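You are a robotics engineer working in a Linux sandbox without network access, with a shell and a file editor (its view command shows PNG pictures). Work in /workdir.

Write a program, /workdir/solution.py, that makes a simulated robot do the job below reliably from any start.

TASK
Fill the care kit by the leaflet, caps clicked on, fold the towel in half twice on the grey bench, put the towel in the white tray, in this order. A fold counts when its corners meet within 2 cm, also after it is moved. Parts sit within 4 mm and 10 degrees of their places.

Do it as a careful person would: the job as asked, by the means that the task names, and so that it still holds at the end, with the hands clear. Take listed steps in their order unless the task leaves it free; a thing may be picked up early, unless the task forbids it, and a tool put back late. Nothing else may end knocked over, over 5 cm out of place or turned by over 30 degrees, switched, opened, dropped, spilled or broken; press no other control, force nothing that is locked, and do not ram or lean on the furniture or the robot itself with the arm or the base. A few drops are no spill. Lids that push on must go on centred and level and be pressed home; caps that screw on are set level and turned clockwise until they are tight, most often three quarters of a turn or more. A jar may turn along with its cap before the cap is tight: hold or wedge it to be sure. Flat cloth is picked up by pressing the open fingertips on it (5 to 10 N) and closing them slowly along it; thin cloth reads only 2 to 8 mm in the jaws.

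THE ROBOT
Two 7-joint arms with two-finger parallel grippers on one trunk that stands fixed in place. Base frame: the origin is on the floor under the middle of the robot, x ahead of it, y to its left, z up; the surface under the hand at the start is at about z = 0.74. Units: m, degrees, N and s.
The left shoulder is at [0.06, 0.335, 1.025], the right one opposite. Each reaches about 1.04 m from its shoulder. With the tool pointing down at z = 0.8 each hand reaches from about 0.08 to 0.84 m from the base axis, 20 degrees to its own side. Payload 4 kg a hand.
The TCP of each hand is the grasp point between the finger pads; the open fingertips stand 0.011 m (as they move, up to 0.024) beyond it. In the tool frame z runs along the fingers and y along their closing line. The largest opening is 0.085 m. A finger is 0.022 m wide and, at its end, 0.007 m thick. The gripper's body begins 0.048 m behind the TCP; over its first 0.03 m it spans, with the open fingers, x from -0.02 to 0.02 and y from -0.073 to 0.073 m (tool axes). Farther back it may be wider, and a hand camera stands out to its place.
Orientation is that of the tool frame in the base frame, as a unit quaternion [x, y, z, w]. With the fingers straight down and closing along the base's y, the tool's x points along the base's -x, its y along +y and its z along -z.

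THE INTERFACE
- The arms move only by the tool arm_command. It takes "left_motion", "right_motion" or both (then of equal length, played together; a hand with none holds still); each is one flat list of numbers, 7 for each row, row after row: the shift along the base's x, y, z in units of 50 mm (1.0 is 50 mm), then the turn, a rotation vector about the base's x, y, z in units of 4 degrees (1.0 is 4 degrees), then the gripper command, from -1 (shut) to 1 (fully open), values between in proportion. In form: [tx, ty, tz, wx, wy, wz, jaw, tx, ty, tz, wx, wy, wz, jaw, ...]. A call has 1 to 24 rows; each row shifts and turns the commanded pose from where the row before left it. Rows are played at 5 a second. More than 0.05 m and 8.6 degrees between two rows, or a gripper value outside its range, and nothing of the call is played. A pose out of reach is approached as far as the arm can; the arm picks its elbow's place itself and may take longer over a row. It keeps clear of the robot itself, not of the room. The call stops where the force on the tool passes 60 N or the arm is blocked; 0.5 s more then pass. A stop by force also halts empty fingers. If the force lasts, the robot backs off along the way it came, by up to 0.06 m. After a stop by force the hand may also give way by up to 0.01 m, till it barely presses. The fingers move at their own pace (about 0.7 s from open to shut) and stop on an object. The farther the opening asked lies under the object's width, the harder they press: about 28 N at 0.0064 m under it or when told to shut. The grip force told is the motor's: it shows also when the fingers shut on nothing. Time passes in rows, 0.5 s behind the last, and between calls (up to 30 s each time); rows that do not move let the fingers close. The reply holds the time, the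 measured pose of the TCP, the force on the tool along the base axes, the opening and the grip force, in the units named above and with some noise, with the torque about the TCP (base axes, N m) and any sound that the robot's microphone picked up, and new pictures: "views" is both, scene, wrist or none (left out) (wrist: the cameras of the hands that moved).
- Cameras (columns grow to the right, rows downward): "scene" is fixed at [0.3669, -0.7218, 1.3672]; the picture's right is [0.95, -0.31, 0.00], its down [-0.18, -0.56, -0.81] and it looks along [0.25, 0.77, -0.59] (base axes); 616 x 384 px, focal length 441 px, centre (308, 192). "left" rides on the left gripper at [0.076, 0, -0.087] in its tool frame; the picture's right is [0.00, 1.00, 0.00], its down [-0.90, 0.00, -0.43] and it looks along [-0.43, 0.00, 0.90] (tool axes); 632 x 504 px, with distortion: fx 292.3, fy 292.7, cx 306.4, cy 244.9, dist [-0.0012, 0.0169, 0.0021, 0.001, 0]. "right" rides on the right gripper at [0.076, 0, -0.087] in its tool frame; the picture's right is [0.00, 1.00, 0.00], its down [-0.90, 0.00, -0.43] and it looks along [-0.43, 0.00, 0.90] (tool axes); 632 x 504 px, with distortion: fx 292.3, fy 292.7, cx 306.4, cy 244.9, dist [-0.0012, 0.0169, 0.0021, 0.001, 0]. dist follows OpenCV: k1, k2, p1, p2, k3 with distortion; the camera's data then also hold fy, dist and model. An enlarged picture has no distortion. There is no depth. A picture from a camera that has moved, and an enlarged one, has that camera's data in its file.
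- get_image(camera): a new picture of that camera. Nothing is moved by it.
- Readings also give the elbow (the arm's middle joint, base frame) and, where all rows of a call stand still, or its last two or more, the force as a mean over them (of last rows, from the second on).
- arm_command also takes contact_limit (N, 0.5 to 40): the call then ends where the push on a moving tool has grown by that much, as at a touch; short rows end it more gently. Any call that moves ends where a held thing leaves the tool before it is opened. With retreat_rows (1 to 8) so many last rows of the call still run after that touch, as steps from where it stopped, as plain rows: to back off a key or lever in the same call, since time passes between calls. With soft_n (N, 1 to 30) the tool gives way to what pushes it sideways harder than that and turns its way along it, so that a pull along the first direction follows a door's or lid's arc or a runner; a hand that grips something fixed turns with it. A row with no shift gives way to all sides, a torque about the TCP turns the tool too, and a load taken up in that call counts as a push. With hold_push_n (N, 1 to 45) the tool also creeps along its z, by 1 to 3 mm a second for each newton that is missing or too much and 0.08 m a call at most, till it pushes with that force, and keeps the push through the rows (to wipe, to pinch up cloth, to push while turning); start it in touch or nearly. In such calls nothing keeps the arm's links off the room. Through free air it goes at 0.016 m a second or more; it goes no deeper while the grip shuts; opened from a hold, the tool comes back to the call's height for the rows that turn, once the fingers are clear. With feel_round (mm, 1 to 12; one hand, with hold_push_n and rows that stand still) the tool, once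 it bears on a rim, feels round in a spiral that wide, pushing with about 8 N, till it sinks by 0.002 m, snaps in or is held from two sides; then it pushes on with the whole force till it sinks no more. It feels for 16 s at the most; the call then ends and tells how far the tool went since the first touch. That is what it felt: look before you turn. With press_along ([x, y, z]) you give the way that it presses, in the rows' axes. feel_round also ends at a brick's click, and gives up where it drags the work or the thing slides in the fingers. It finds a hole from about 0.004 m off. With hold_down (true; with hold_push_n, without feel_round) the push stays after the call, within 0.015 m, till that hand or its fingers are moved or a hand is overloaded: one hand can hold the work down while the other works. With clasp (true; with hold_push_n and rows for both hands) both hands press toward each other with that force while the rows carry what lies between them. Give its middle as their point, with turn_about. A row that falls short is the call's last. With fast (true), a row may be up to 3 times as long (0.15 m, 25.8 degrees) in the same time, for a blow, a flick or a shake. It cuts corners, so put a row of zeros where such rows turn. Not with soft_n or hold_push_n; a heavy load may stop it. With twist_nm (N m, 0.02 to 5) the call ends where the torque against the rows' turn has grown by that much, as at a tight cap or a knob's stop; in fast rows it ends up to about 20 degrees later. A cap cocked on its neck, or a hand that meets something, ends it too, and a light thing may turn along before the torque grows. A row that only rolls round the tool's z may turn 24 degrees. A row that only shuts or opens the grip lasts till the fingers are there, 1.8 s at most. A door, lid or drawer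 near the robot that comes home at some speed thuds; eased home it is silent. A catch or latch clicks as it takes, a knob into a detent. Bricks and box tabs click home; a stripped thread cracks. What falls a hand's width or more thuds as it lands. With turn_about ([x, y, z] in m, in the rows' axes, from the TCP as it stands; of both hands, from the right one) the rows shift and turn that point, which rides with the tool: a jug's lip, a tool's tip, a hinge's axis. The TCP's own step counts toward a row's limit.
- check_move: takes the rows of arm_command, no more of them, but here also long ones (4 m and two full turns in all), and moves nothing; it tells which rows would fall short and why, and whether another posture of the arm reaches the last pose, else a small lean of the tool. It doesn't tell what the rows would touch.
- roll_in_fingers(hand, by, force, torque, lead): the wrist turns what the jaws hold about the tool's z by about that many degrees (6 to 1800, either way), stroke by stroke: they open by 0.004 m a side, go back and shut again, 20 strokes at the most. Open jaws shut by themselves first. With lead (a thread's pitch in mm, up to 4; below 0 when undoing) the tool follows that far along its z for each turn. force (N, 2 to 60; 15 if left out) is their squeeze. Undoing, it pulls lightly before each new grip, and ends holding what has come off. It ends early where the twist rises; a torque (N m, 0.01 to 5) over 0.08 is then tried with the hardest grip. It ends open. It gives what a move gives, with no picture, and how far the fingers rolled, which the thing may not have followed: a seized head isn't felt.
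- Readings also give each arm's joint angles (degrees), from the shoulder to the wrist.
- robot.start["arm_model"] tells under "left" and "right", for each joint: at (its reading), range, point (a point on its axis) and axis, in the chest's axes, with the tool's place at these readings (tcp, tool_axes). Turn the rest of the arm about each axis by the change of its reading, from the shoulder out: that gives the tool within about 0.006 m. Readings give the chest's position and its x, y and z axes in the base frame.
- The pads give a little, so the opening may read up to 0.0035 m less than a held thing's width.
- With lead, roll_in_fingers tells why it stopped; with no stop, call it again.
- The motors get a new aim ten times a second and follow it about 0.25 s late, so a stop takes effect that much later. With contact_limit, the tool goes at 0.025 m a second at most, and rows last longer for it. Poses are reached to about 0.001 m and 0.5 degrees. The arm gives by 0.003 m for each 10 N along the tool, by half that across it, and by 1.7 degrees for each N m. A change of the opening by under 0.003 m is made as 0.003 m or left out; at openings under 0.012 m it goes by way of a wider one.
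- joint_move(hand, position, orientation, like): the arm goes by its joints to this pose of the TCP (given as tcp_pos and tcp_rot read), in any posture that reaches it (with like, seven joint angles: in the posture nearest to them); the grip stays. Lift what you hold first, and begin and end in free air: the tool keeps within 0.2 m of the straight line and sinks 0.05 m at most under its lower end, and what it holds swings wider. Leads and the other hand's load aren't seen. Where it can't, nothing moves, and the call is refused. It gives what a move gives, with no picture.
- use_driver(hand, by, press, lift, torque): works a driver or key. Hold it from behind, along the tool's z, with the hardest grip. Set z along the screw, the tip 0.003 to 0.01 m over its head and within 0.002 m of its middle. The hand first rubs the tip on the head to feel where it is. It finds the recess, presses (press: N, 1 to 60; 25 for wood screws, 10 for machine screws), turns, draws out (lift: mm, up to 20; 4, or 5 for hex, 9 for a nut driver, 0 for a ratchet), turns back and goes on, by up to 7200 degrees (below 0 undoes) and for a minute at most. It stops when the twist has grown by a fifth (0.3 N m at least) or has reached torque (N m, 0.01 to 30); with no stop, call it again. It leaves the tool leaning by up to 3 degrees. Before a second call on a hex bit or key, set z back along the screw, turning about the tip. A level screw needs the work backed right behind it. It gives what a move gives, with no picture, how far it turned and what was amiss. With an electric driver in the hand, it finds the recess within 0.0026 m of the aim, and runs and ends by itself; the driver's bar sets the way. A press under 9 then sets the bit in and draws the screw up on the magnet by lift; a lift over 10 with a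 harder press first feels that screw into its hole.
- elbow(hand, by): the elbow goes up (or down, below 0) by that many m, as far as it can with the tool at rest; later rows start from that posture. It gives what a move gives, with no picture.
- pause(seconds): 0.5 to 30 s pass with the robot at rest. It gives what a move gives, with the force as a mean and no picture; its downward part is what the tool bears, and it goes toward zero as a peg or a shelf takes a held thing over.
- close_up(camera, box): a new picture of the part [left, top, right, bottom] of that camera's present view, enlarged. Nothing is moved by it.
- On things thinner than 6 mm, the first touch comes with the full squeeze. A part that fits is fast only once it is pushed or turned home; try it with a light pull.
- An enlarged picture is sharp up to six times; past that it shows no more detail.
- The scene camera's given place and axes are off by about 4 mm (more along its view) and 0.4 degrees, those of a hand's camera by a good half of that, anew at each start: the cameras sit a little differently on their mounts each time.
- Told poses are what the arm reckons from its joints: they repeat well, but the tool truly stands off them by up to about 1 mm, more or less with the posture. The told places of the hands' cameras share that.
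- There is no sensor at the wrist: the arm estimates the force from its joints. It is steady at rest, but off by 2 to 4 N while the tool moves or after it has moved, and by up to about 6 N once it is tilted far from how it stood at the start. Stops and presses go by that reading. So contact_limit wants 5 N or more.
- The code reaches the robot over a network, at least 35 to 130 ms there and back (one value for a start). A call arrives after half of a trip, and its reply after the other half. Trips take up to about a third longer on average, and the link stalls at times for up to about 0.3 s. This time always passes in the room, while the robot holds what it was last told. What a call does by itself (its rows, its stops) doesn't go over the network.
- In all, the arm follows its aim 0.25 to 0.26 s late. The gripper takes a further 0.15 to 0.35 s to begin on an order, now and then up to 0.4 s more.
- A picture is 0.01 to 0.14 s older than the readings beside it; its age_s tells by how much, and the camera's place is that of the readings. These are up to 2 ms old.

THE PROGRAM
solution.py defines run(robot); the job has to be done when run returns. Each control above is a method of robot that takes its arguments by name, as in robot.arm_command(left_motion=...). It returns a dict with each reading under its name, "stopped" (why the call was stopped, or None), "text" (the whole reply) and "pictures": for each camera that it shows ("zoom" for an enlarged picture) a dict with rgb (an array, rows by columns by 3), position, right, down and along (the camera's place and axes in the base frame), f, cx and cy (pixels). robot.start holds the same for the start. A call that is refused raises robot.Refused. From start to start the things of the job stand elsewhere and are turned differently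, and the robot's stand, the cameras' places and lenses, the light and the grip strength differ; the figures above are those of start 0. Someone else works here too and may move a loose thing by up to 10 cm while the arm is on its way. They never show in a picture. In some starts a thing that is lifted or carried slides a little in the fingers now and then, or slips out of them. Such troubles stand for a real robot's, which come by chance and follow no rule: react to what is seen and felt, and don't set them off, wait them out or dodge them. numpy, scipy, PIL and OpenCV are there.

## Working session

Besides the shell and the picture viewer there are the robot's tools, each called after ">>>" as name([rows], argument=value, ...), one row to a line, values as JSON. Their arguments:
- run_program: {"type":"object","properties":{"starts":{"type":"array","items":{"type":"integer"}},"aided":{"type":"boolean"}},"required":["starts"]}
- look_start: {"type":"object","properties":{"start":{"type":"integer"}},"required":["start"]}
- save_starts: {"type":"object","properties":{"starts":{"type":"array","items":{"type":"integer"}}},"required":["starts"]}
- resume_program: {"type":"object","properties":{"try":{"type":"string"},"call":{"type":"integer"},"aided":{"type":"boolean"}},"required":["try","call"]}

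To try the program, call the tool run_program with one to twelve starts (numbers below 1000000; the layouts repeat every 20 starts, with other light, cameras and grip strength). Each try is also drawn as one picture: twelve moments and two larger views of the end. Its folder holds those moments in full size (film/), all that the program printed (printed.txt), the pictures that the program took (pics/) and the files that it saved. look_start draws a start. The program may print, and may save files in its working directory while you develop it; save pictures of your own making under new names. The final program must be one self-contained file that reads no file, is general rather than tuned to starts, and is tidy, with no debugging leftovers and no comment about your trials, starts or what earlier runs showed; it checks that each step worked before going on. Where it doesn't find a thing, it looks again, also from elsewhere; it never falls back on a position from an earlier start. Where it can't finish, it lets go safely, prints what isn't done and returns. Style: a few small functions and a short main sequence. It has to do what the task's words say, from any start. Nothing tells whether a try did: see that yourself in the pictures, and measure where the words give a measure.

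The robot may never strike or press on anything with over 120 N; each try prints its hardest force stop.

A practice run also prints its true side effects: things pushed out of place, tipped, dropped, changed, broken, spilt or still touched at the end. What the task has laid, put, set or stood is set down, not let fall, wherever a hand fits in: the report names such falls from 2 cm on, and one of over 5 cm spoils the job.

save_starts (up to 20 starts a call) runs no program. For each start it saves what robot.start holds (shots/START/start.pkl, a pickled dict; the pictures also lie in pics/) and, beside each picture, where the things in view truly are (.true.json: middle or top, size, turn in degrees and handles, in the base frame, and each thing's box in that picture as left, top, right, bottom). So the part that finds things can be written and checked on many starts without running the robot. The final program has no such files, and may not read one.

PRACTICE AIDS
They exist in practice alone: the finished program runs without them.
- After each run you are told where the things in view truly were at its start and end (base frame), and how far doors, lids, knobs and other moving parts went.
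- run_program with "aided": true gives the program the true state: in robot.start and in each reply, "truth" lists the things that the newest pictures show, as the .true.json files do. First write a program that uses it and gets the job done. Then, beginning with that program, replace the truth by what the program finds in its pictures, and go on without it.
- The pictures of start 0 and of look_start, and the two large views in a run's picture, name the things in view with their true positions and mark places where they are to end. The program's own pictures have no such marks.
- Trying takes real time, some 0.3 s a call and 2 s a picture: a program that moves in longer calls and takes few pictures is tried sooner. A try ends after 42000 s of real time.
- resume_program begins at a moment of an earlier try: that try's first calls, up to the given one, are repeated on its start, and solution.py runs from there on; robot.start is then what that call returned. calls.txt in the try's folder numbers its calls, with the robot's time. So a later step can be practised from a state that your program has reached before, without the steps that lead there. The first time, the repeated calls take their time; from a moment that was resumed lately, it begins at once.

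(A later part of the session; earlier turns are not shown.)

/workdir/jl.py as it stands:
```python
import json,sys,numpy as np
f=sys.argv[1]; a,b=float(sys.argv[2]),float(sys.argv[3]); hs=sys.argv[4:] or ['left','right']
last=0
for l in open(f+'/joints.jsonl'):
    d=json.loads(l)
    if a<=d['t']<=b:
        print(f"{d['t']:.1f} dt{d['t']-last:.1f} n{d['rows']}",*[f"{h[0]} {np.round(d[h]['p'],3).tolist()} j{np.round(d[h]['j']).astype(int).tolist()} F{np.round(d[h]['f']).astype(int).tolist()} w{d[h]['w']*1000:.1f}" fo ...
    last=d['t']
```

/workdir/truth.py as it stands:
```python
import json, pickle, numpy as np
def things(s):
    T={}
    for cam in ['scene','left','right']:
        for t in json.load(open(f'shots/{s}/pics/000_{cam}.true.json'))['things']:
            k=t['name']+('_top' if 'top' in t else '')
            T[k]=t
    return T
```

```bash
cd /workdir && python3 - <<'E'
from truth import things
import json
for s in (0,3):
    T=things(s)
    for n,t in T.items(): print(s,n,{k:v for k,v in t.items() if k not in('name','box')})
E
ls runs/050_start146; grep -v "^  see\|^  tray\|^  route\|^  grip" runs/050_start146/log.txt | sed -n 1,110p | cut -c1-170
```

```text
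0 white tray {'centre': [0.571, -0.221, 0.751], 'size': [0.2, 0.31, 0.022], 'yaw': 165.0, 'tilt': 0, 'foot_top_z': [0.74, 0.762]}
0 lens mist bottle {'centre': [0.512, -0.21, 0.781], 'size': [0.03, 0.03, 0.074], 'yaw': 165.0, 'tilt': 0, 'foot_top_z': [0.744, 0.818]}
0 black dust blower {'centre': [0.622, -0.237, 0.79], 'size': [0.042, 0.042, 0.092], 'yaw': 165.0, 'tilt': 0, 'foot_top_z': [0.744, 0.836]}
0 anti-fog dropper {'centre': [0.643, -0.18, 0.774], 'size': [0.023, 0.023, 0.06], 'yaw': 165.0, 'tilt': 0, 'foot_top_z': [0.744, 0.804]}
0 seal grease pot {'centre': [0.585, -0.165, 0.761], 'size': [0.032, 0.032, 0.034], 'yaw': 165.0, 'tilt': 0, 'foot_top_z': [0.744, 0.778]}
0 purple lens brush {'centre': [0.527, -0.15, 0.773], 'size': [0.02, 0.02, 0.058], 'yaw': 165.0, 'tilt': 0, 'foot_top_z': [0.744, 0.802]}
0 yellow swab tube {'centre': [0.563, -0.223, 0.775], 'size': [0.026, 0.026, 0.062], 'yaw': 165.0, 'tilt': 0, 'foot_top_z': [0.744, 0.806]}
0 blue mist cap {'centre': [0.664, -0.128, 0.756], 'size': [0.024, 0.024, 0.024], 'yaw': 165.0, 'tilt': 0, 'foot_top_z': [0.744, 0.768]}
0 green dropper cap {'centre': [0.534, -0.094, 0.754], 'size': [0.018, 0.018, 0.02], 'yaw': 165.0, 'tilt': 0, 'foot_top_z': [0.744, 0.764]}
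0 orange grease lid {'centre': [0.618, -0.116, 0.749], 'size': [0.033, 0.033, 0.011], 'yaw': 165.0, 'tilt': 0, 'foot_top_z': [0.744, 0.755]}
0 purple brush cap {'centre': [0.573, -0.104, 0.757], 'size': [0.02, 0.02, 0.026], 'yaw': 165.0, 'tilt': 0, 'foot_top_z': [0.744, 0.77]}
0 towel {'centre': [0.605, 0.154, 0.766], 'corners': [[0.508, 0.09, 0.741], [0.703, 0.076, 0.751], [0.689, 0.229, 0.753], [0.571, 0.236, 0.742]], 'top_z': 0.833, 'own_corners': [[0.695, 0.095, 0.742], [0.683, 0.203, 0.741], [0.529, 0.182, 0.741], [0.552, 0.093, 0.741]], 'lies_open': 0.29}
0 grey bench_top {'top': [0.748, -0.236, 0.74], 'size': [1.285, 0.792], 'yaw': 90.0}
0 white tray_top {'top': [0.585, -0.168, 0.744], 'size': [0.192, 0.192], 'yaw': 165.0}
0 care kit leaflet {'centre': [0.873, -0.117, 0.873], 'size': [0.42, 0.193, 0.265], 'yaw': -89.0, 'tilt': 0, 'foot_top_z': [0.74, 1.005]}
3 white tray {'centre': [0.532, -0.418, 0.751], 'size': [0.2, 0.31, 0.022], 'yaw': -14.0, 'tilt': 0, 'foot_top_z': [0.74, 0.762]}
3 lens mist bottle {'centre': [0.591, -0.428, 0.781], 'size': [0.03, 0.03, 0.074], 'yaw': -14.0, 'tilt': 0, 'foot_top_z': [0.744, 0.818]}
3 black dust blower {'centre': [0.48, -0.403, 0.79], 'size': [0.042, 0.042, 0.092], 'yaw': -14.0, 'tilt': 0, 'foot_top_z': [0.744, 0.836]}
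3 anti-fog dropper {'centre': [0.46, -0.46, 0.774], 'size': [0.023, 0.023, 0.06], 'yaw': -14.0, 'tilt': 0, 'foot_top_z': [0.744, 0.804]}
3 seal grease pot {'centre': [0.518, -0.474, 0.761], 'size': [0.032, 0.032, 0.034], 'yaw': -14.0, 'tilt': 0, 'foot_top_z': [0.744, 0.778]}
3 purple lens brush {'centre': [0.577, -0.489, 0.773], 'size': [0.02, 0.02, 0.058], 'yaw': -14.0, 'tilt': 0, 'foot_top_z': [0.744, 0.802]}
3 yellow swab tube {'centre': [0.54, -0.416, 0.775], 'size': [0.026, 0.026, 0.062], 'yaw': -14.0, 'tilt': 0, 'foot_top_z': [0.744, 0.806]}
3 blue mist cap {'centre': [0.441, -0.513, 0.756], 'size': [0.024, 0.024, 0.024], 'yaw': -14.0, 'tilt': 0, 'foot_top_z': [0.744, 0.768]}
3 green dropper cap {'centre': [0.571, -0.545, 0.754], 'size': [0.018, 0.018, 0.02], 'yaw': -14.0, 'tilt': 0, 'foot_top_z': [0.744, 0.764]}
3 orange grease lid {'centre': [0.487, -0.524, 0.749], 'size': [0.033, 0.033, 0.011], 'yaw': -14.0, 'tilt': 0, 'foot_top_z': [0.744, 0.755]}
3 purple brush cap {'centre': [0.532, -0.535, 0.757], 'size': [0.02, 0.02, 0.026], 'yaw': -14.0, 'tilt': 0, 'foot_top_z': [0.744, 0.77]}
3 towel {'centre': [0.608, 0.062, 0.767], 'corners': [[0.488, 0.05, 0.75], [0.523, -0.015, 0.741], [0.726, 0.019, 0.751], [0.699, 0.137, 0.752]], 'top_z': 0.83, 'own_corners': [[0.701, 0.018, 0.741], [0.673, 0.116, 0.741], [0.528, 0.081, 0.741], [0.565, -0.004, 0.741]], 'lies_open': 0.29}
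3 white tray_top {'top': [0.519, -0.471, 0.744], 'size': [0.192, 0.192], 'yaw': -14.0}
3 teal t-shirt {'centre': [0.757, -0.856, 0.772], 'corners': [[0.643, -0.906, 0.752], [0.737, -0.966, 0.746], [0.854, -0.783, 0.744], [0.759, -0.752, 0.751]], 'top_z': 0.848, 'own_corners': [[0.743, -0.771, 0.742], [0.761, -0.848, 0.741], [0.659, -0.904, 0.741], [0.831, -0.799, 0.741]], 'lies_open': 0.21, 'neck': [0.729, -0.946, 0.742]}
calls.txt
film
film.png
joints.jsonl
log.txt
pics
printed.txt
snap_00_look.pkl
snap_01_lifted.pkl
snap_02_look.pkl
snap_03_find.pkl
snap_04_flank.pkl
snap_05_flank.pkl
snap_06_find.pkl
snap_07_find.pkl
snap_08_gripped.pkl
snap_09_lifted.pkl
snap_10_arc.pkl
snap_11_arc.pkl
snap_12_off.pkl
snap_13_FOLD1.pkl
snap_14_find.pkl
snap_15_find.pkl
snap_16_gripped.pkl
snap_17_uncurled.pkl
snap_18_gripped.pkl
snap_19_arc2.pkl
snap_20_over.pkl
snap_21_off.pkl
snap_22_find.pkl
snap_23_FOLD2.pkl
snap_24_patted.pkl
snap_25_straddled.pkl
snap_26_hung.pkl
snap_27_overtray.pkl
snap_28_laid.pkl
snap_29_freed.pkl
snap_30_patted.pkl
snap_31_patted.pkl
snap_32_END.pkl
solution.py
survey [0.5644, -0.2192, 345.6225] [ 2.9 -0.   0.2 -0.1  1.   2.3] 0.98
  found orange lid [0.506, 0.014, 0.034]
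  found mist bottle [0.375, 0.046, 0.008]
  found blower [0.49, 0.01, 0.003]
  found dropper [0.258, 0.044, 0.022]
  found swab tube [0.345, 0.015, 0.012]
  found brush [0.19, 0.006, 0.002]
  found grease pot [0.204, 0.005, 0.039]
  found purple cap [0.507, 0.197, 0.079]
  found green cap [0.494, 0.027, 0.012]
  found blue cap [0.453, 0.051, 0.038]
mist bottle
  aim [[0.0, 1.2, -0.2], [0.0, 0.0, 0.0]]
  true tilt 0
  above 0.0
blower
  aim [[0.0, 1.3, -0.7], [0.0, 0.0, 0.0]]
  true tilt 1
  above 0.0
dropper
  aim [[-0.0, 1.0, -0.1], [0.0, 0.0, 0.0]]
  true tilt 0
  above 0.0001
swab tube
  aim [[-0.0, 0.7, -0.2], [0.0, 0.0, 0.0]]
  true tilt 0
  above -0.0001
brush
  aim [[-0.0, 1.0, 0.0], [0.0, 0.0, 0.0]]
  true tilt 1
  above -0.0001
grease pot
  aim [[-0.0, -0.6, -0.3], [0.0, 0.0, 0.0]]
  true tilt 1
  above 0.0
purple cap
  aim [[-0.0, 1.1, 0.0], [0.0, 0.0, 0.0]]
  aimerr [-0.6, 0.2] 0
  above 0.0014
    ['heard: snap'] 163.5
orange lid
!! stopped in row 7 (right hand): the held thing left the tool; the commanded pose is now the measured one {'right': [0.518, -0.135, 0.811, 209.212, 0.0, 0.0, 0.026]}
survey [0.5645, -0.2191, 345.6753] [ 2.8  0.   0.  -0.4  1.7  1.4] 0.94
  found orange lid [0.516, 0.042, 0.06]
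  found green cap [0.491, 0.176, 0.006]
  found blue cap [0.471, 0.046, 0.039]
orange lid
  aim [[0.0, 0.3, 1.1], [-0.4, 0.4, 0.0]]
  aimerr [0.2, 0.1] 0
  above 0.0015
    ['heard: snap'] 215.1
green cap
  MOVED white tray [0.565, -0.218, 0.751] [0.568, -0.218, 0.751] -14.0 -14.0 0 t 231.0 tcp [0.6556, -0.1143, 0.8404]
  MOVED blue mist cap [0.473, -0.312, 0.756] [0.477, -0.313, 0.756] -14.0 -14.0 0 t 231.0 tcp [0.6556, -0.1143, 0.8404]
  aim [[-0.0, 2.8, -6.4], [-0.1, -0.0, 0.0]]
  aimerr [-9.3, -1.3] 80
  above 0.0194
!! stopped in row 3 (right hand): it sank and bears again, or is held from two sides; the commanded pose is now the measured one {'right': [0.658, -0.11, 0.838, 178.854, 
  felt
survey [0.5674, -0.2195, 346.3686] [ 2.9 -0.1  0.2 -0.5  1.4  1.9] 0.96
  found green cap [0.223, 0.093, 0.021]
  found blue cap [0.484, 0.229, 0.026]
green cap
survey [0.5674, -0.2196, 346.4522] [ 2.6 -0.3 -0.1 -1.8  2.3  0.4] 0.95
  found green cap [0.236, 0.011, 0.025]
  found blue cap [0.482, 0.199, 0.03]
green cap
survey [0.5676, -0.2195, 346.4029] [ 2.6 -0.2  0.  -0.9  2.5  1.9] 0.94
  found green cap [0.21, 0.058, 0.031]
  found blue cap [0.478, 0.075, 0.032]
green cap
survey [0.5674, -0.2195, 346.434] [ 2.6 -0.1  0.1 -0.4  2.4  1.2] 0.97
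  found green cap [0.211, 0.04, 0.018]
  found blue cap [0.485, 0.045, 0.007]
KIT FAILED the green cap is not in its place
KIT done 359.4 A1
bench [0.3485, 0.4594, -0.2027] [-2.1  0.5  0.1  4.5  2.5 -2.4] 0.96
look area 0.0223 t379.2 real993 stop=None |l [0.47, 0.268, 1.091] F[1.1, -0.1, -0.4] w85.3 |r [0.48, -0.251, 1.021] F[1.5, 0.6, 0.4] w85.3
      [[609, 171, 4], [583, 270, 1], [433, 236, 2], [469, 169, 1]] 0.29 0.837
[([423.0, 143.0], 92, 0.88), ([604.0, 142.0], 122, 0.07), ([640.0, 175.0], 80, 0.72), ([589.0, 305.0], 56, 0.01), ([478.0, 296.0], 82, 0.06), ([462.0, 283.0], 122, 0.0), 
option -0.27 [594.0, 229.0] 110 0.116 {'left': 180, 'right': 165} True
   corner [([640.0, 176.0], 79, 0.57)]
pressed    t388.3 real1024 stop=None |l [0.573, 0.29, 0.765] F[1.1, 0.8, 10.6] w44.9 |r [0.616, 0.169, 0.766] F[0.1, 0.4, 4.8] w44.5
      [[629, 182, 1], [583, 270, 1], [433, 236, 2], [469, 169, 1]] 0.3 0.819
shut       t390.9 real1045 stop=None |l [0.554, 0.284, 0.768] F[3.7, -0.4, 9.8] w7.5 |r [0.595, 0.166, 0.768] F[1.1, 1.9, 4.9] w2.4
      [[605, 180, 17], [567, 264, 1], [433, 236, 2], [469, 167, 1]] 0.27 0.819
lifted     t396.4 real1094 stop=None |l [0.428, 0.289, 1.065] F[0.2, 1.1, -1.2] w3.1 |r [0.425, 0.166, 1.066] F[1.3, 0.0, 0.6] w2.0
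      [[439, 178, 317], [441, 259, 289], [444, 309, 45], [404, 110, 117]] 0.14 1.066
span 0.175
drawn      t409.2 real1201 stop=None |l [0.621, 0.346, 0.82] F[-0.9, -0.1, -0.5] w3.1 |r [0.62, 0.163, 0.821] F[-0.2, 0.7, 0.7] w2.0
      [[634, 173, 72], [635, 323, 40], [389, 377, 2], [431, 94, 1]] 0.73 0.822
look area 0.0673 t418.0 real1248 stop=None |l [0.531, 0.209, 1.092] F[-0.8, 1.0, -1.4] w85.3 |r [0.479, -0.251, 1.02] F[1.4, 0.5, 0.6] w83.0
      [[680, 169, 34], [649, 308, 1], [404, 391, 2], [430, 102, 1]] 0.79 0.778
[([429.0, 105.0], 82, 0.44), ([688.0, 167.0], 107, 0.12), ([659.0, 355.0], 89, 0.91), ([405.0, 391.0], 91, 0.99)]
find       t420.0 real1254 stop=None |l [0.446, 0.075, 0.892] F[-0.2, 0.3, -0.3] w85.3 |r [0.479, -0.251, 1.021] F[1.1, -0.1, 0.8] w83.0
      [[680, 169, 34], [649, 308, 1], [404, 391, 2], [430, 102, 1]] 0.79 0.778
   corner [([430.0, 102.0], 83, 0.62)]
flank      t432.9 real1319 stop=None |l [0.488, 0.154, 0.86] F[1.7, 0.2, 1.3] w2.4 |r [0.498, 0.037, 0.822] F[1.5, 1.6, -0.2] w70.7
      [[590, 49, 1], [617, 243, 1], [391, 348, 1], [490, 95, 46]] 0.61 0.866
flank      t434.3 real1331 stop=None |l [0.488, 0.154, 0.86] F[1.7, 0.0, 1.0] w2.4 |r [0.452, 0.042, 0.839] F[1.1, 0.1, 0.1] w70.7
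      [[590, 49, 1], [617, 243, 1], [391, 348, 1], [490, 95, 46]] 0.61 0.866
   flank [23.0, 4.0, 12.0] 0.1
   flank err [-5, -2, 1]
rightgrip  t441.3 real1389 stop=None |l [0.488, 0.154, 0.86] F[1.8, 0.0, 1.0] w2.4 |r [0.493, 0.106, 0.81] F[0.9, 0.6, 0.3] w1.7
      [[557, 43, 1], [604, 232, 1], [391, 346, 2], [491, 94, 47]] 0.57 0.865
    right off [[-24, 10, -21]]
find       t449.4 real1456 stop=None |l [0.427, 0.321, 0.892] F[-0.3, 0.4, -0.7] w85.3 |r [0.444, 0.118, 0.78] F[0.6, 0.3, 0.1] w1.7
      [[563, 38, 1], [604, 231, 1], [391, 345, 1], [423, 111, 30]] 0.63 0.787
   corner [([390.0, 346.0], 90, 0.98)]
slid       t457.6 real1543 stop=None |l [0.457, 0.439, 0.834] F[-0.2, 1.3, -0.4] w85.3 |r [0.424, 0.204, 0.78] F[0.3, 1.2, -1.0] w1.7
```

```bash
cd /workdir && python3 jl.py 050_start146 218 240 | cut -c1-260; grep -A12 "^green cap" runs/050_start146/log.txt | head -14 | cut -c1-150; for r in 045 047 048 050; do for d in runs/${r}_start*; do echo -n "$(basename $d): "; awk '/^(mist|blower|dropper|swab|brush|grease|purple|orange|green|blue)/{p=substr($1,1,3); n[p]++; if(n[p]>1) printf "%s#%d ",p,n[p]} /felt/{printf "felt:%s ",p} /left the tool/{if(!done)printf "SLIP:%s ",p} /MOVED/{if(!done)printf "MOVED(%s %s):%s ",$2,$3,p} /KIT FAILED/{printf "FAILED "} /KIT done|^bench/{done=1}' $d/log.txt | cut -c1-220; echo; done; done | grep -v '^$'
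```

```text
green cap
  grip [0.0116, 178.757, 0.0]
  see green cap 0.67 0.68
  see green cap 0.6 0.77
  route [0.024, 0.068]
  MOVED white tray [0.565, -0.218, 0.751] [0.568, -0.218, 0.751] -14.0 -14.0 0 t 231.0 tcp [0.6556, -0.1143, 0.8404]
  MOVED blue mist cap [0.473, -0.312, 0.756] [0.477, -0.313, 0.756] -14.0 -14.0 0 t 231.0 tcp [0.6556, -0.1143, 0.8404]
  see green cap 0.35 0.73
  tray [ 2.3 -0.1  0.7] 0.78
  see dropper 0.64 0.77
  aim [[-0.0, 2.8, -6.4], [-0.1, -0.0, 0.0]]
  aimerr [-9.3, -1.3] 80
  above 0.0194
--
045_start40: 
045_start41: 
045_start42: MOVED(white tray): MOVED(lens mist): MOVED(anti-fog dropper): MOVED(seal grease): MOVED(purple lens): MOVED(yellow swab): MOVED(blue mist): MOVED(green dropper): MOVED(orange grease): MOVED(purple brush): 
045_start43: 
045_start45: SLIP: MOVED(anti-fog dropper): MOVED(yellow swab): 
045_start48: 
045_start50: 
045_start53: 
045_start57: 
045_start58: 
045_start67: 
045_start72: 
047_start60: 
047_start61: 
047_start62: 
047_start63: 
047_start65: 
047_start66: MOVED(white tray): MOVED(lens mist): MOVED(black dust): MOVED(seal grease): MOVED(purple lens): MOVED(yellow swab): MOVED(blue mist): MOVED(green dropper): MOVED(orange grease): MOVED(purple brush): 
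047_start68: 
047_start70: 
047_start71: 
047_start73: 
047_start79: 
047_start87: 
048_start100: felt:pur gre#2 
048_start101: SLIP:mis MOVED(lens mist):mis mis#2 mis#3 mis#4 
048_start103: gre#2 
048_start105: MOVED(white tray):mis MOVED(black dust):mis MOVED(anti-fog dropper):mis MOVED(seal grease):mis MOVED(purple lens):mis MOVED(yellow swab):mis MOVED(blue mist):mis MOVED(green dropper):mis MOVED(orange grease):mis MOVED(pu
048_start106: gre#2 
048_start107: gre#2 
048_start108: gre#2 
048_start110: felt:pur gre#2 
048_start111: felt:pur gre#2 
048_start112: gre#2 
048_start115: SLIP:gre gre#2 gre#3 
048_start119: gre#2 
050_start140: felt:bru gre#2 felt:blu 
050_start141: felt:pur gre#2 
050_start142: gre#2 
050_start143: SLIP:gre gre#2 felt:pur gre#3 
050_start144: gre#2 
050_start145: felt:dro gre#2 
050_start146: SLIP:ora ora#2 gre#2 MOVED(white tray):gre MOVED(blue mist):gre felt:gre gre#3 gre#4 gre#5 FAILED 
050_start147: felt:pur SLIP:ora ora#2 gre#2 
050_start149: felt:bru felt:pur gre#2 
050_start150: felt:pur gre#2 
050_start151: felt:bru gre#2 
050_start152: felt:bru felt:pur gre#2 Traceback (most recent call last):
  File "/workdir/jl.py", line 4, in <module>
    for l in open(f+'/joints.jsonl'):
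             ~~~~^^^^^^^^^^^^^^^^^^^
FileNotFoundError: [Errno 2] No such file or directory: '050_start146/joints.jsonl'
```

```bash
cd /workdir && python3 jl.py runs/050_start146 218 240 | cut -c1-220; echo; head -40 runs/048_start105/log.txt | grep -v found | cut -c1-200; python3 jl.py runs/048_start105 0 50 | cut -c1-220
```

```text
220.0 dt2.2 n6 r [0.602, -0.347, 0.877] j[-2, 41, -1, 80, 0, 60, 0] F[0, 0, 0] w32.0 
221.2 dt1.2 n2 r [0.602, -0.346, 0.822] j[-2, 45, -1, 83, 1, 53, 0] F[1, -1, 2] w32.0 
224.0 dt2.8 n6 r [0.602, -0.346, 0.772] j[-2, 49, -1, 85, 1, 46, 0] F[1, 0, 2] w32.0 
226.2 dt2.2 n1 r [0.602, -0.346, 0.773] j[-2, 49, -1, 85, 1, 46, 0] F[1, 0, 2] w18.0 
231.0 dt4.8 n21 r [0.656, -0.114, 0.84] j[20, 55, 1, 57, -1, 68, -20] F[0, -1, 1] w17.3 
232.1 dt1.1 n1 r [0.657, -0.11, 0.84] j[20, 55, 1, 56, -1, 69, -21] F[0, -1, 0] w17.3 
233.4 dt1.3 n7 r [0.658, -0.11, 0.838] j[20, 55, 1, 56, -1, 69, -21] F[-1, -1, 2] w17.3 stopped in row 4 (right hand): the force on the tool changed

survey [0.4179, -0.4038, 83.2482] [-0.2 -1.4 -4.3  0.6 -3.  -2.8] 0.94
mist bottle
  grip [0.0115, 114.6413, 0.0]
  see mist bottle 0.59 0.92
  see mist bottle 0.58 0.99
  route [0.024, 0.024]
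  see mist bottle 0.51 0.99
  tray [ 0.6  0.1 -0. ] 0.76
  aim [[-0.0, 0.1, 0.7], [0.0, 0.0, 0.0]]
  true tilt 0
  above 0.0126
   short {'right': [-3.0, 3.0, -13.0, 2.0, 0.0, 0.0]}
  MOVED white tray [0.417, -0.403, 0.751] [0.411, -0.402, 0.751] 83.0 81.0 0 t 77.7 tcp [0.2783, -0.4454, 0.7966]
  MOVED black dust blower [0.408, -0.456, 0.79] [0.401, -0.455, 0.79] 83.0 82.0 0 t 77.7 tcp [0.2783, -0.4454, 0.7966]
  MOVED anti-fog dropper [0.467, -0.47, 0.774] [0.46, -0.47, 0.774] 83.0 82.0 0 t 77.7 tcp [0.2783, -0.4454, 0.7966]
  MOVED seal grease pot [0.474, -0.411, 0.761] [0.469, -0.411, 0.761] 83.0 82.0 0 t 77.7 tcp [0.2783, -0.4454, 0.7966]
  MOVED purple lens brush [0.482, -0.351, 0.773] [0.478, -0.351, 0.773] 83.0 81.0 0 t 77.7 tcp [0.2783, -0.4454, 0.7966]
  MOVED yellow swab tube [0.413, -0.396, 0.775] [0.408, -0.395, 0.775] 83.0 81.0 0 t 77.7 tcp [0.2783, -0.4454, 0.7966]
  MOVED blue mist cap [0.522, -0.483, 0.756] [0.515, -0.484, 0.756] 83.0 82.0 0 t 77.7 tcp [0.2783, -0.4454, 0.7966]
  MOVED green dropper cap [0.539, -0.35, 0.754] [0.534, -0.352, 0.754] 83.0 81.0 0 t 77.7 tcp [0.2783, -0.4454, 0.7966]
  MOVED orange grease lid [0.528, -0.437, 0.749] [0.522, -0.438, 0.749] 83.0 82.0 0 t 77.7 tcp [0.2783, -0.4454, 0.7966]
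  MOVED purple brush cap [0.533, -0.39, 0.757] [0.528, -0.391, 0.757] 83.0 81.0 0 t 77.7 tcp [0.2783, -0.4454, 0.7966]
  felt
  tray [ 5.3  0.7 -1.8] 0.65
  see mist bottle 0.16 0.43
survey [0.4107, -0.4015, 81.4524] [-0.7 -1.6 -4.2  0.1 -1.1 -3.1] 0.95
3.1 dt3.1 n11 r [0.412, -0.423, 0.992] j[2, 12, 32, 106, -18, 67, -70] F[0, -3, -2] w85.3 
6.5 dt3.4 n14 r [0.45, -0.411, 0.992] j[-2, 18, 14, 95, -4, 71, 5] F[-2, -2, -2] w85.3 
9.9 dt3.4 n14 r [0.419, -0.391, 0.992] j[-4, 11, -3, 105, 12, 65, 80] F[-1, -3, -1] w85.3 
11.2 dt1.3 n4 r [0.515, -0.42, 0.898] j[-13, 30, -2, 96, 1, 54, 94] F[-1, -2, 0] w85.3 
12.9 dt1.7 n5 r [0.317, -0.396, 0.897] j[-18, 8, -4, 131, 1, 42, 98] F[1, -3, -2] w85.3 
16.1 dt3.2 n13 r [0.317, -0.396, 0.897] j[-7, 8, 8, 131, -2, 42, 5] F[-1, 0, -2] w85.3 
33.2 dt17.1 n8 r [0.42, -0.345, 0.877] j[9, 21, 15, 117, -8, 43, -54] F[0, -2, -2] w44.0 
34.4 dt1.2 n2 r [0.421, -0.345, 0.845] j[8, 25, 14, 119, -10, 37, -53] F[0, -1, -2] w44.0 
37.1 dt2.7 n6 r [0.42, -0.345, 0.794] j[6, 32, 12, 122, -13, 28, -50] F[-2, -1, -1] w44.0 
39.3 dt2.2 n1 r [0.421, -0.345, 0.795] j[6, 31, 12, 122, -13, 28, -50] F[-1, -2, -1] w30.0 
42.7 dt3.4 n14 r [0.288, -0.455, 0.819] j[-20, 20, 12, 138, -11, 22, -25] F[0, -3, -2] w30.0 
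43.7 dt1.0 n1 r [0.288, -0.455, 0.819] j[-20, 20, 12, 138, -11, 22, -25] F[0, -3, -2] w30.0 
45.2 dt1.5 n7 r [0.289, -0.455, 0.809] j[-20, 22, 11, 139, -12, 20, -24] F[-2, 0, -1] w30.0 stopped in row 4 (right hand): the force on the tool changed
```

```bash
cd /workdir && grep -B6 -m1 -A3 MOVED runs/045_start42/log.txt | cut -c1-200; echo; grep -B6 -m1 -A3 MOVED runs/047_start66/log.txt | cut -c1-200; echo;  grep -B8 -m1 -A8 "left the tool" runs/048_start101/log.txt | cut -c1-220; echo; grep -B8 -m1 -A8 "left the tool" runs/045_start45/log.txt | cut -c1-220; echo; grep -B8 -m1 -A22 "left the tool" runs/050_start143/log.txt | cut -c1-220
```

```text
  true tilt 0
  true tilt 1
  MOVED white tray [0.555, -0.325, 0.751] [0.551, -0.331, 0.751] 172.0 172.0 0 t 69.2 tcp [0.5312, -0.454, 0.7986]
  MOVED lens mist bottle [0.603, -0.457, 0.783] [0.597, -0.463, 0.783] 172.0 172.0 0 t 69.2 tcp [0.5312, -0.454, 0.7986]
  MOVED anti-fog dropper [0.622, -0.276, 0.774] [0.619, -0.282, 0.774] 172.0 172.0 0 t 69.2 tcp [0.5312, -0.454, 0.7986]
  MOVED seal grease pot [0.563, -0.268, 0.761] [0.559, -0.273, 0.761] 172.0 172.0 0 t 69.2 tcp [0.5312, -0.454, 0.7986]

  true tilt 1
  true tilt 0
  true tilt 0
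  MOVED white tray [0.565, -0.218, 0.751] [0.562, -0.224, 0.751] -14.0 -15.0 0 t 85.6 tcp [0.6541, -0.1218, 0.7923]
  MOVED lens mist bottle [0.534, -0.082, 0.783] [0.533, -0.087, 0.783] -14.0 -15.0 0 t 85.6 tcp [0.6541, -0.1218, 0.7923]
  MOVED black dust blower [0.596, -0.097, 0.792] [0.595, -0.103, 0.792] -14.0 -15.0 0 t 85.6 tcp [0.6541, -0.1218, 0.7923]
  MOVED seal grease pot [0.551, -0.274, 0.761] [0.546, -0.279, 0.761] -14.0 -15.0 0 t 85.6 tcp [0.6541, -0.1218, 0.7923]

  found purple cap [0.529, 0.147, 0.033]
  found green cap [0.502, 0.144, 0.031]
  found blue cap [0.484, 0.099, 0.035]
mist bottle
  grip [0.012, 176.5065, 0.0]
  see mist bottle 0.58 0.99
  see mist bottle 0.53 0.99
  route [0.024, 0.024]
!! stopped in row 7 (right hand): the held thing left the tool; the commanded pose is now the measured one {'right': [0.472, -0.249, 0.818, 176.507, 0.0, 0.0, 0.023]}
  MOVED lens mist bottle [0.613, -0.364, 0.762] [0.613, -0.365, 0.759] 130.0 156.0 90 t 43.9 tcp [0.5582, -0.3043, 0.8188]
survey [0.537, -0.3722, 0.5839] [-0.8 -0.6  3.9 -0.3  2.4 -2.7] 0.97
  found orange lid [0.516, 0.168, 0.053]
  found mist bottle [0.049, 0.035, 0.043]
  found blower [0.515, 0.003, 0.005]
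  found dropper [0.257, 0.042, 0.019]
  found swab tube [0.352, 0.011, 0.025]
  found brush [0.254, 0.014, 0.001]

  true tilt 1
  true tilt 0
!! fell short {'right': [0.299, -0.393, 0.821, 120.766, -1.243, 2.684, 0.035]}
  true tilt 1
!! stopped in row 8 (right hand): the held thing left the tool; the commanded pose is now the measured one {'right': [0.306, -0.325, 0.815, 221.682, -2.241, -1.995, 0.016]}
  MOVED anti-fog dropper [0.403, -0.432, 0.773] [0.398, -0.416, 0.756] 79.0 27.0 90 t 137.9 tcp [0.3895, -0.4268, 0.8159]
  MOVED yellow swab tube [0.415, -0.397, 0.775] [0.419, -0.395, 0.775] 83.0 82.0 0 t 137.9 tcp [0.3895, -0.4268, 0.8159]
FAILED the dropper is not in its place

  above 0.0001
  tray [-0.1 -0.2 -0. ] 0.79
  see brush 0.4 0.25
grease pot
  grip [0.0089, 110.8407, 0.0]
  see grease pot 0.35 0.9
  see grease pot 0.43 0.97
  route [0.024, 0.024]
!! stopped in row 9 (right hand): the held thing left the tool; the commanded pose is now the measured one {'right': [0.486, -0.334, 0.81, 110.841, 0.0, 0.0, 0.025]}
survey [0.5321, -0.4193, 346.3276] [-0.4  1.   0.  -0.7  0.1 -2.3] 0.95
  found orange lid [0.5, 0.066, 0.011]
  found grease pot [0.092, 0.005, 0.004]
  found purple cap [0.516, 0.04, 0.158]
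  found green cap [0.523, 0.027, 0.04]
  found blue cap [0.475, 0.095, 0.041]
grease pot
  grip [0.0092, 109.4116, 0.0]
  see grease pot 0.36 0.9
  see grease pot 0.45 0.96
  route [0.024, 0.024]
  see grease pot 0.47 0.97
  tray [-0.2 -0.1 -0. ] 0.79
  aim [[-0.0, 0.6, -0.8], [0.0, 0.0, 0.0]]
  true tilt 0
  above 0.0002
  tray [-0.1  0.1  0. ] 0.78
  see grease pot 0.68 0.67
purple cap
  grip [0.0086, 128.7782, 0.0]
  see purple cap 0.68 0.7
  see purple cap 0.67 0.73
```

```bash
cd /workdir && python3 - <<'E'
import glob,re,numpy as np
from collections import defaultdict
A=defaultdict(list)
for d in sorted(glob.glob('runs/0[145][0-9]_start*')):
    try: L=open(d+'/log.txt').read().split('\n')
    except: continue
    p=None
    for i,l in enumerate(L):
        if re.match(r'(mist|blower|dropper|swab|brush|grease|purple|orange|green|blue)',l): p=l.split()[0]
        if l.startswith('  aim [['):
            a=eval(l[6:])[0]
            ab=next((float(x.split()[1]) for x in L[i:i+6] if x.startswith('  above')),None)
            if abs(a[2])>2 or abs(a[1])>2.2: print(d[5:],p,a,ab)
            if d[5:8] in('048','050'): A[p].append((d[5:],a,ab,L[i+1]))
for p in ('brush','purple'):
    for x in A[p]: print(p,*x)
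E
```

```text
015_start28 mist [0.0, -0.1, 6.7] -0.0003
017_start30 orange [0.2, -0.7, 4.4] 0.0016
048_start115 swab [-0.0, 0.1, -3.7] 0.0001
050_start142 blower [0.0, -2.7, -0.8] -0.0002
050_start145 blue [-0.0, -0.9, -3.2] -0.0022
050_start146 green [-0.0, 2.8, -6.4] 0.0194
brush 048_start100 [-0.0, -0.3, 0.2] -0.0002   true tilt 0
brush 048_start103 [0.0, 1.0, -0.6] -0.0001   true tilt 2
brush 048_start105 [-0.0, -1.2, 1.8] 0.0   true tilt 1
brush 048_start106 [-0.0, 1.2, -0.4] -0.0002   true tilt 1
brush 048_start107 [0.0, -0.2, 0.0] -0.0003   true tilt 0
brush 048_start108 [0.0, -0.0, -0.6] -0.0004   true tilt 1
brush 048_start110 [-0.0, 2.1, -0.3] -0.0008   true tilt 2
brush 048_start111 [0.0, -0.1, 0.7] 0.0   true tilt 0
brush 048_start112 [-0.0, -0.8, 0.4] -0.0001   true tilt 1
brush 048_start115 [0.0, 0.1, -1.3] 0.0   true tilt 0
brush 048_start119 [0.0, 0.4, -0.7] -0.0002   true tilt 0
brush 050_start140 [-0.0, -0.7, 0.2] 0.0137   true tilt 0
brush 050_start141 [0.0, 0.4, -0.2] -0.0001   true tilt 1
brush 050_start142 [0.0, -1.6, 0.0] -0.0001   true tilt 1
brush 050_start143 [-0.0, 0.8, -0.1] 0.0001   true tilt 0
brush 050_start144 [-0.0, 0.9, -0.4] -0.0001   true tilt 0
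brush 050_start145 [0.0, -2.0, -0.5] -0.0004   true tilt 2
brush 050_start146 [-0.0, 1.0, 0.0] -0.0001   true tilt 1
brush 050_start147 [-0.0, 0.8, 0.3] 0.0   true tilt 1
brush 050_start149 [-0.0, 0.2, 0.2] 0.0142   true tilt 0
brush 050_start150 [0.0, 0.8, 0.6] -0.0004   true tilt 1
brush 050_start151 [-0.0, -0.9, 0.3] 0.0139   true tilt 1
brush 050_start152 [-0.0, -0.5, 0.1] 0.0136   true tilt 0
purple 048_start100 [-0.0, -0.2, 0.1] 0.0075   aimerr [-0.6, 0.0] 0
purple 048_start103 [0.0, 1.4, -0.6] 0.0011   aimerr [0.2, 0.2] 0
purple 048_start105 [-0.0, -0.1, -0.3] 0.0081   aimerr [-1.1, 0.2] 0
purple 048_start106 [0.0, 0.6, 0.2] 0.0014   aimerr [-0.4, 0.1] 0
purple 048_start107 [-0.0, -0.1, -0.1] 0.0006   aimerr [0.4, 0.1] 0
purple 048_start108 [0.0, 0.9, -0.2] 0.001   aimerr [-1.1, -0.2] 0
purple 048_start110 [0.0, 0.9, -0.7] 0.0071   aimerr [-1.5, 0.0] 0
purple 048_start111 [-0.0, -0.3, -0.2] 0.0079   aimerr [0.1, -1.6] 0
purple 048_start112 [0.1, -0.7, 0.6] 0.0013   aimerr [0.4, -0.1] 0
purple 048_start115 [0.0, 0.2, 0.1] 0.0012   aimerr [-0.9, -0.4] 0
purple 048_start119 [0.0, 0.5, -0.3] 0.0012   aimerr [-0.6, -0.7] 0
purple 050_start140 [-0.0, -1.2, 0.6] 0.0013   aimerr [0.8, -0.8] 0
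purple 050_start141 [0.0, 0.5, -0.0] 0.0075   aimerr [-1.1, -0.6] 0
purple 050_start142 [0.0, 0.4, -0.0] 0.0014   aimerr [0.3, -0.1] 1
purple 050_start143 [0.0, 1.1, -0.4] 0.0072   aimerr [-0.9, 0.4] 0
purple 050_start144 [-0.0, 0.8, 0.3] 0.0013   aimerr [-0.7, 0.7] 0
purple 050_start145 [0.0, -1.2, 0.1] 0.0013   aimerr [-1.0, 0.6] 0
purple 050_start146 [-0.0, 1.1, 0.0] 0.0014   aimerr [-0.6, 0.2] 0
purple 050_start147 [0.0, 1.0, -1.5] 0.0079   aimerr [-2.5, -0.4] 0
purple 050_start149 [-0.0, 0.8, -0.7] 0.0071   aimerr [0.5, -0.5] 1
purple 050_start150 [-0.0, 0.6, -0.1] 0.0074   aimerr [-1.9, -0.7] 0
purple 050_start151 [-0.0, -0.0, -0.5] 0.0012   aimerr [0.9, -1.5] 0
purple 050_start152 [-0.0, -0.5, -0.3] 0.0076   aimerr [-1.1, -0.1] 0
```

```bash
cd /workdir && python3 - <<'E'
import glob,re,numpy as np
from collections import defaultdict
A=defaultdict(list)
for d in sorted(glob.glob('runs/048_start*')+glob.glob('runs/050_start*')):
    L=open(d+'/log.txt').read().split('\n'); p=None
    for i,l in enumerate(L):
        if re.match(r'(mist|blower|dropper|swab|brush|grease|purple|orange|green|blue)',l): p=l.split()[0]
        if l.startswith('  aim [[') and 'aimerr' in L[i+1]:
            e=eval(L[i+1][9:].split(']')[0]+']')
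            if abs(e[0])<5: A[p].append(e+eval(l[6:])[1][:2])
for p,v in A.items(): print(p,np.mean(v,axis=0).round(2),np.std(v,axis=0).round(2))
E
cat kd.py | head -30; ls runs/050_start149/pics | head -60 | tr '\n' ' '
```

```text
purple [-0.54 -0.23 -0.3  -0.13] [0.85 0.57 0.53 0.27]
orange [-0.52  0.04 -0.16  0.02] [0.85 0.5  0.61 0.42]
green [ 0.19  0.12  0.01 -0.02] [0.45 0.49 0.32 0.2 ]
blue [ 0.26  0.06  0.12 -0.  ] [0.52 0.44 0.32 0.15]
import json,glob,numpy as np,dev
NAMES={'dropper':'anti-fog dropper','blower':'black dust blower','mist bottle':'lens mist bottle','swab tube':'yellow swab tube','brush':'purple lens brush','grease pot':'seal grease pot','purple cap':'purple brush cap','orange lid':'orange grease lid','green cap':'green dropper cap','blue cap':'blue mist cap'}
def data(run):
    fs=sorted(glob.glob(run+'/pics/*_right.png'))[1:]
    M=[json.loads(l) for l in open(run+'/meta.jsonl') if l.strip()]
    assert len(fs)==len(M),(len(fs),len(M))
    for f,m in zip(fs,M):
        T={t['name']:t for t in m['truth'] if 'centre' in t}
        m['foot']={n:np.array([*T[k]['centre'][:2],T[k]['foot_top_z'][0]]) for n,k in NAMES.items() if k in T}
        m['tray']=np.array([*T['white tray']['centre'][:2],T['white tray']['yaw']]) if 'white tray' in T else None
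        m['file']=f
    return M
000_left.json 000_left.png 000_right.json 000_right.png 000_scene.json 000_scene.png 001_right.json 001_right.png 002_right.json 002_right.png 004_right.json 004_right.png 005_right.json 005_right.png 007_right.json 007_right.png 008_right.json 008_right.png 010_right.json 010_right.png 013_right.json 013_right.png 016_right.json 016_right.png 021_right.json 021_right.png 022_right.json 022_right.png 025_right.json 025_right.png 027_right.json 027_right.png 032_right.json 032_right.png 034_right.json 034_right.png 036_right.json 036_right.png 039_right.json 039_right.png 045_right.json 045_right.png 046_right.json 046_right.png 048_right.json 048_right.png 051_right.json 051_right.png 056_right.json 056_right.png 057_right.json 057_right.png 060_right.json 060_right.png 063_right.json 063_right.png 069_right.json 069_right.png 070_right.json 070_right.png 
```

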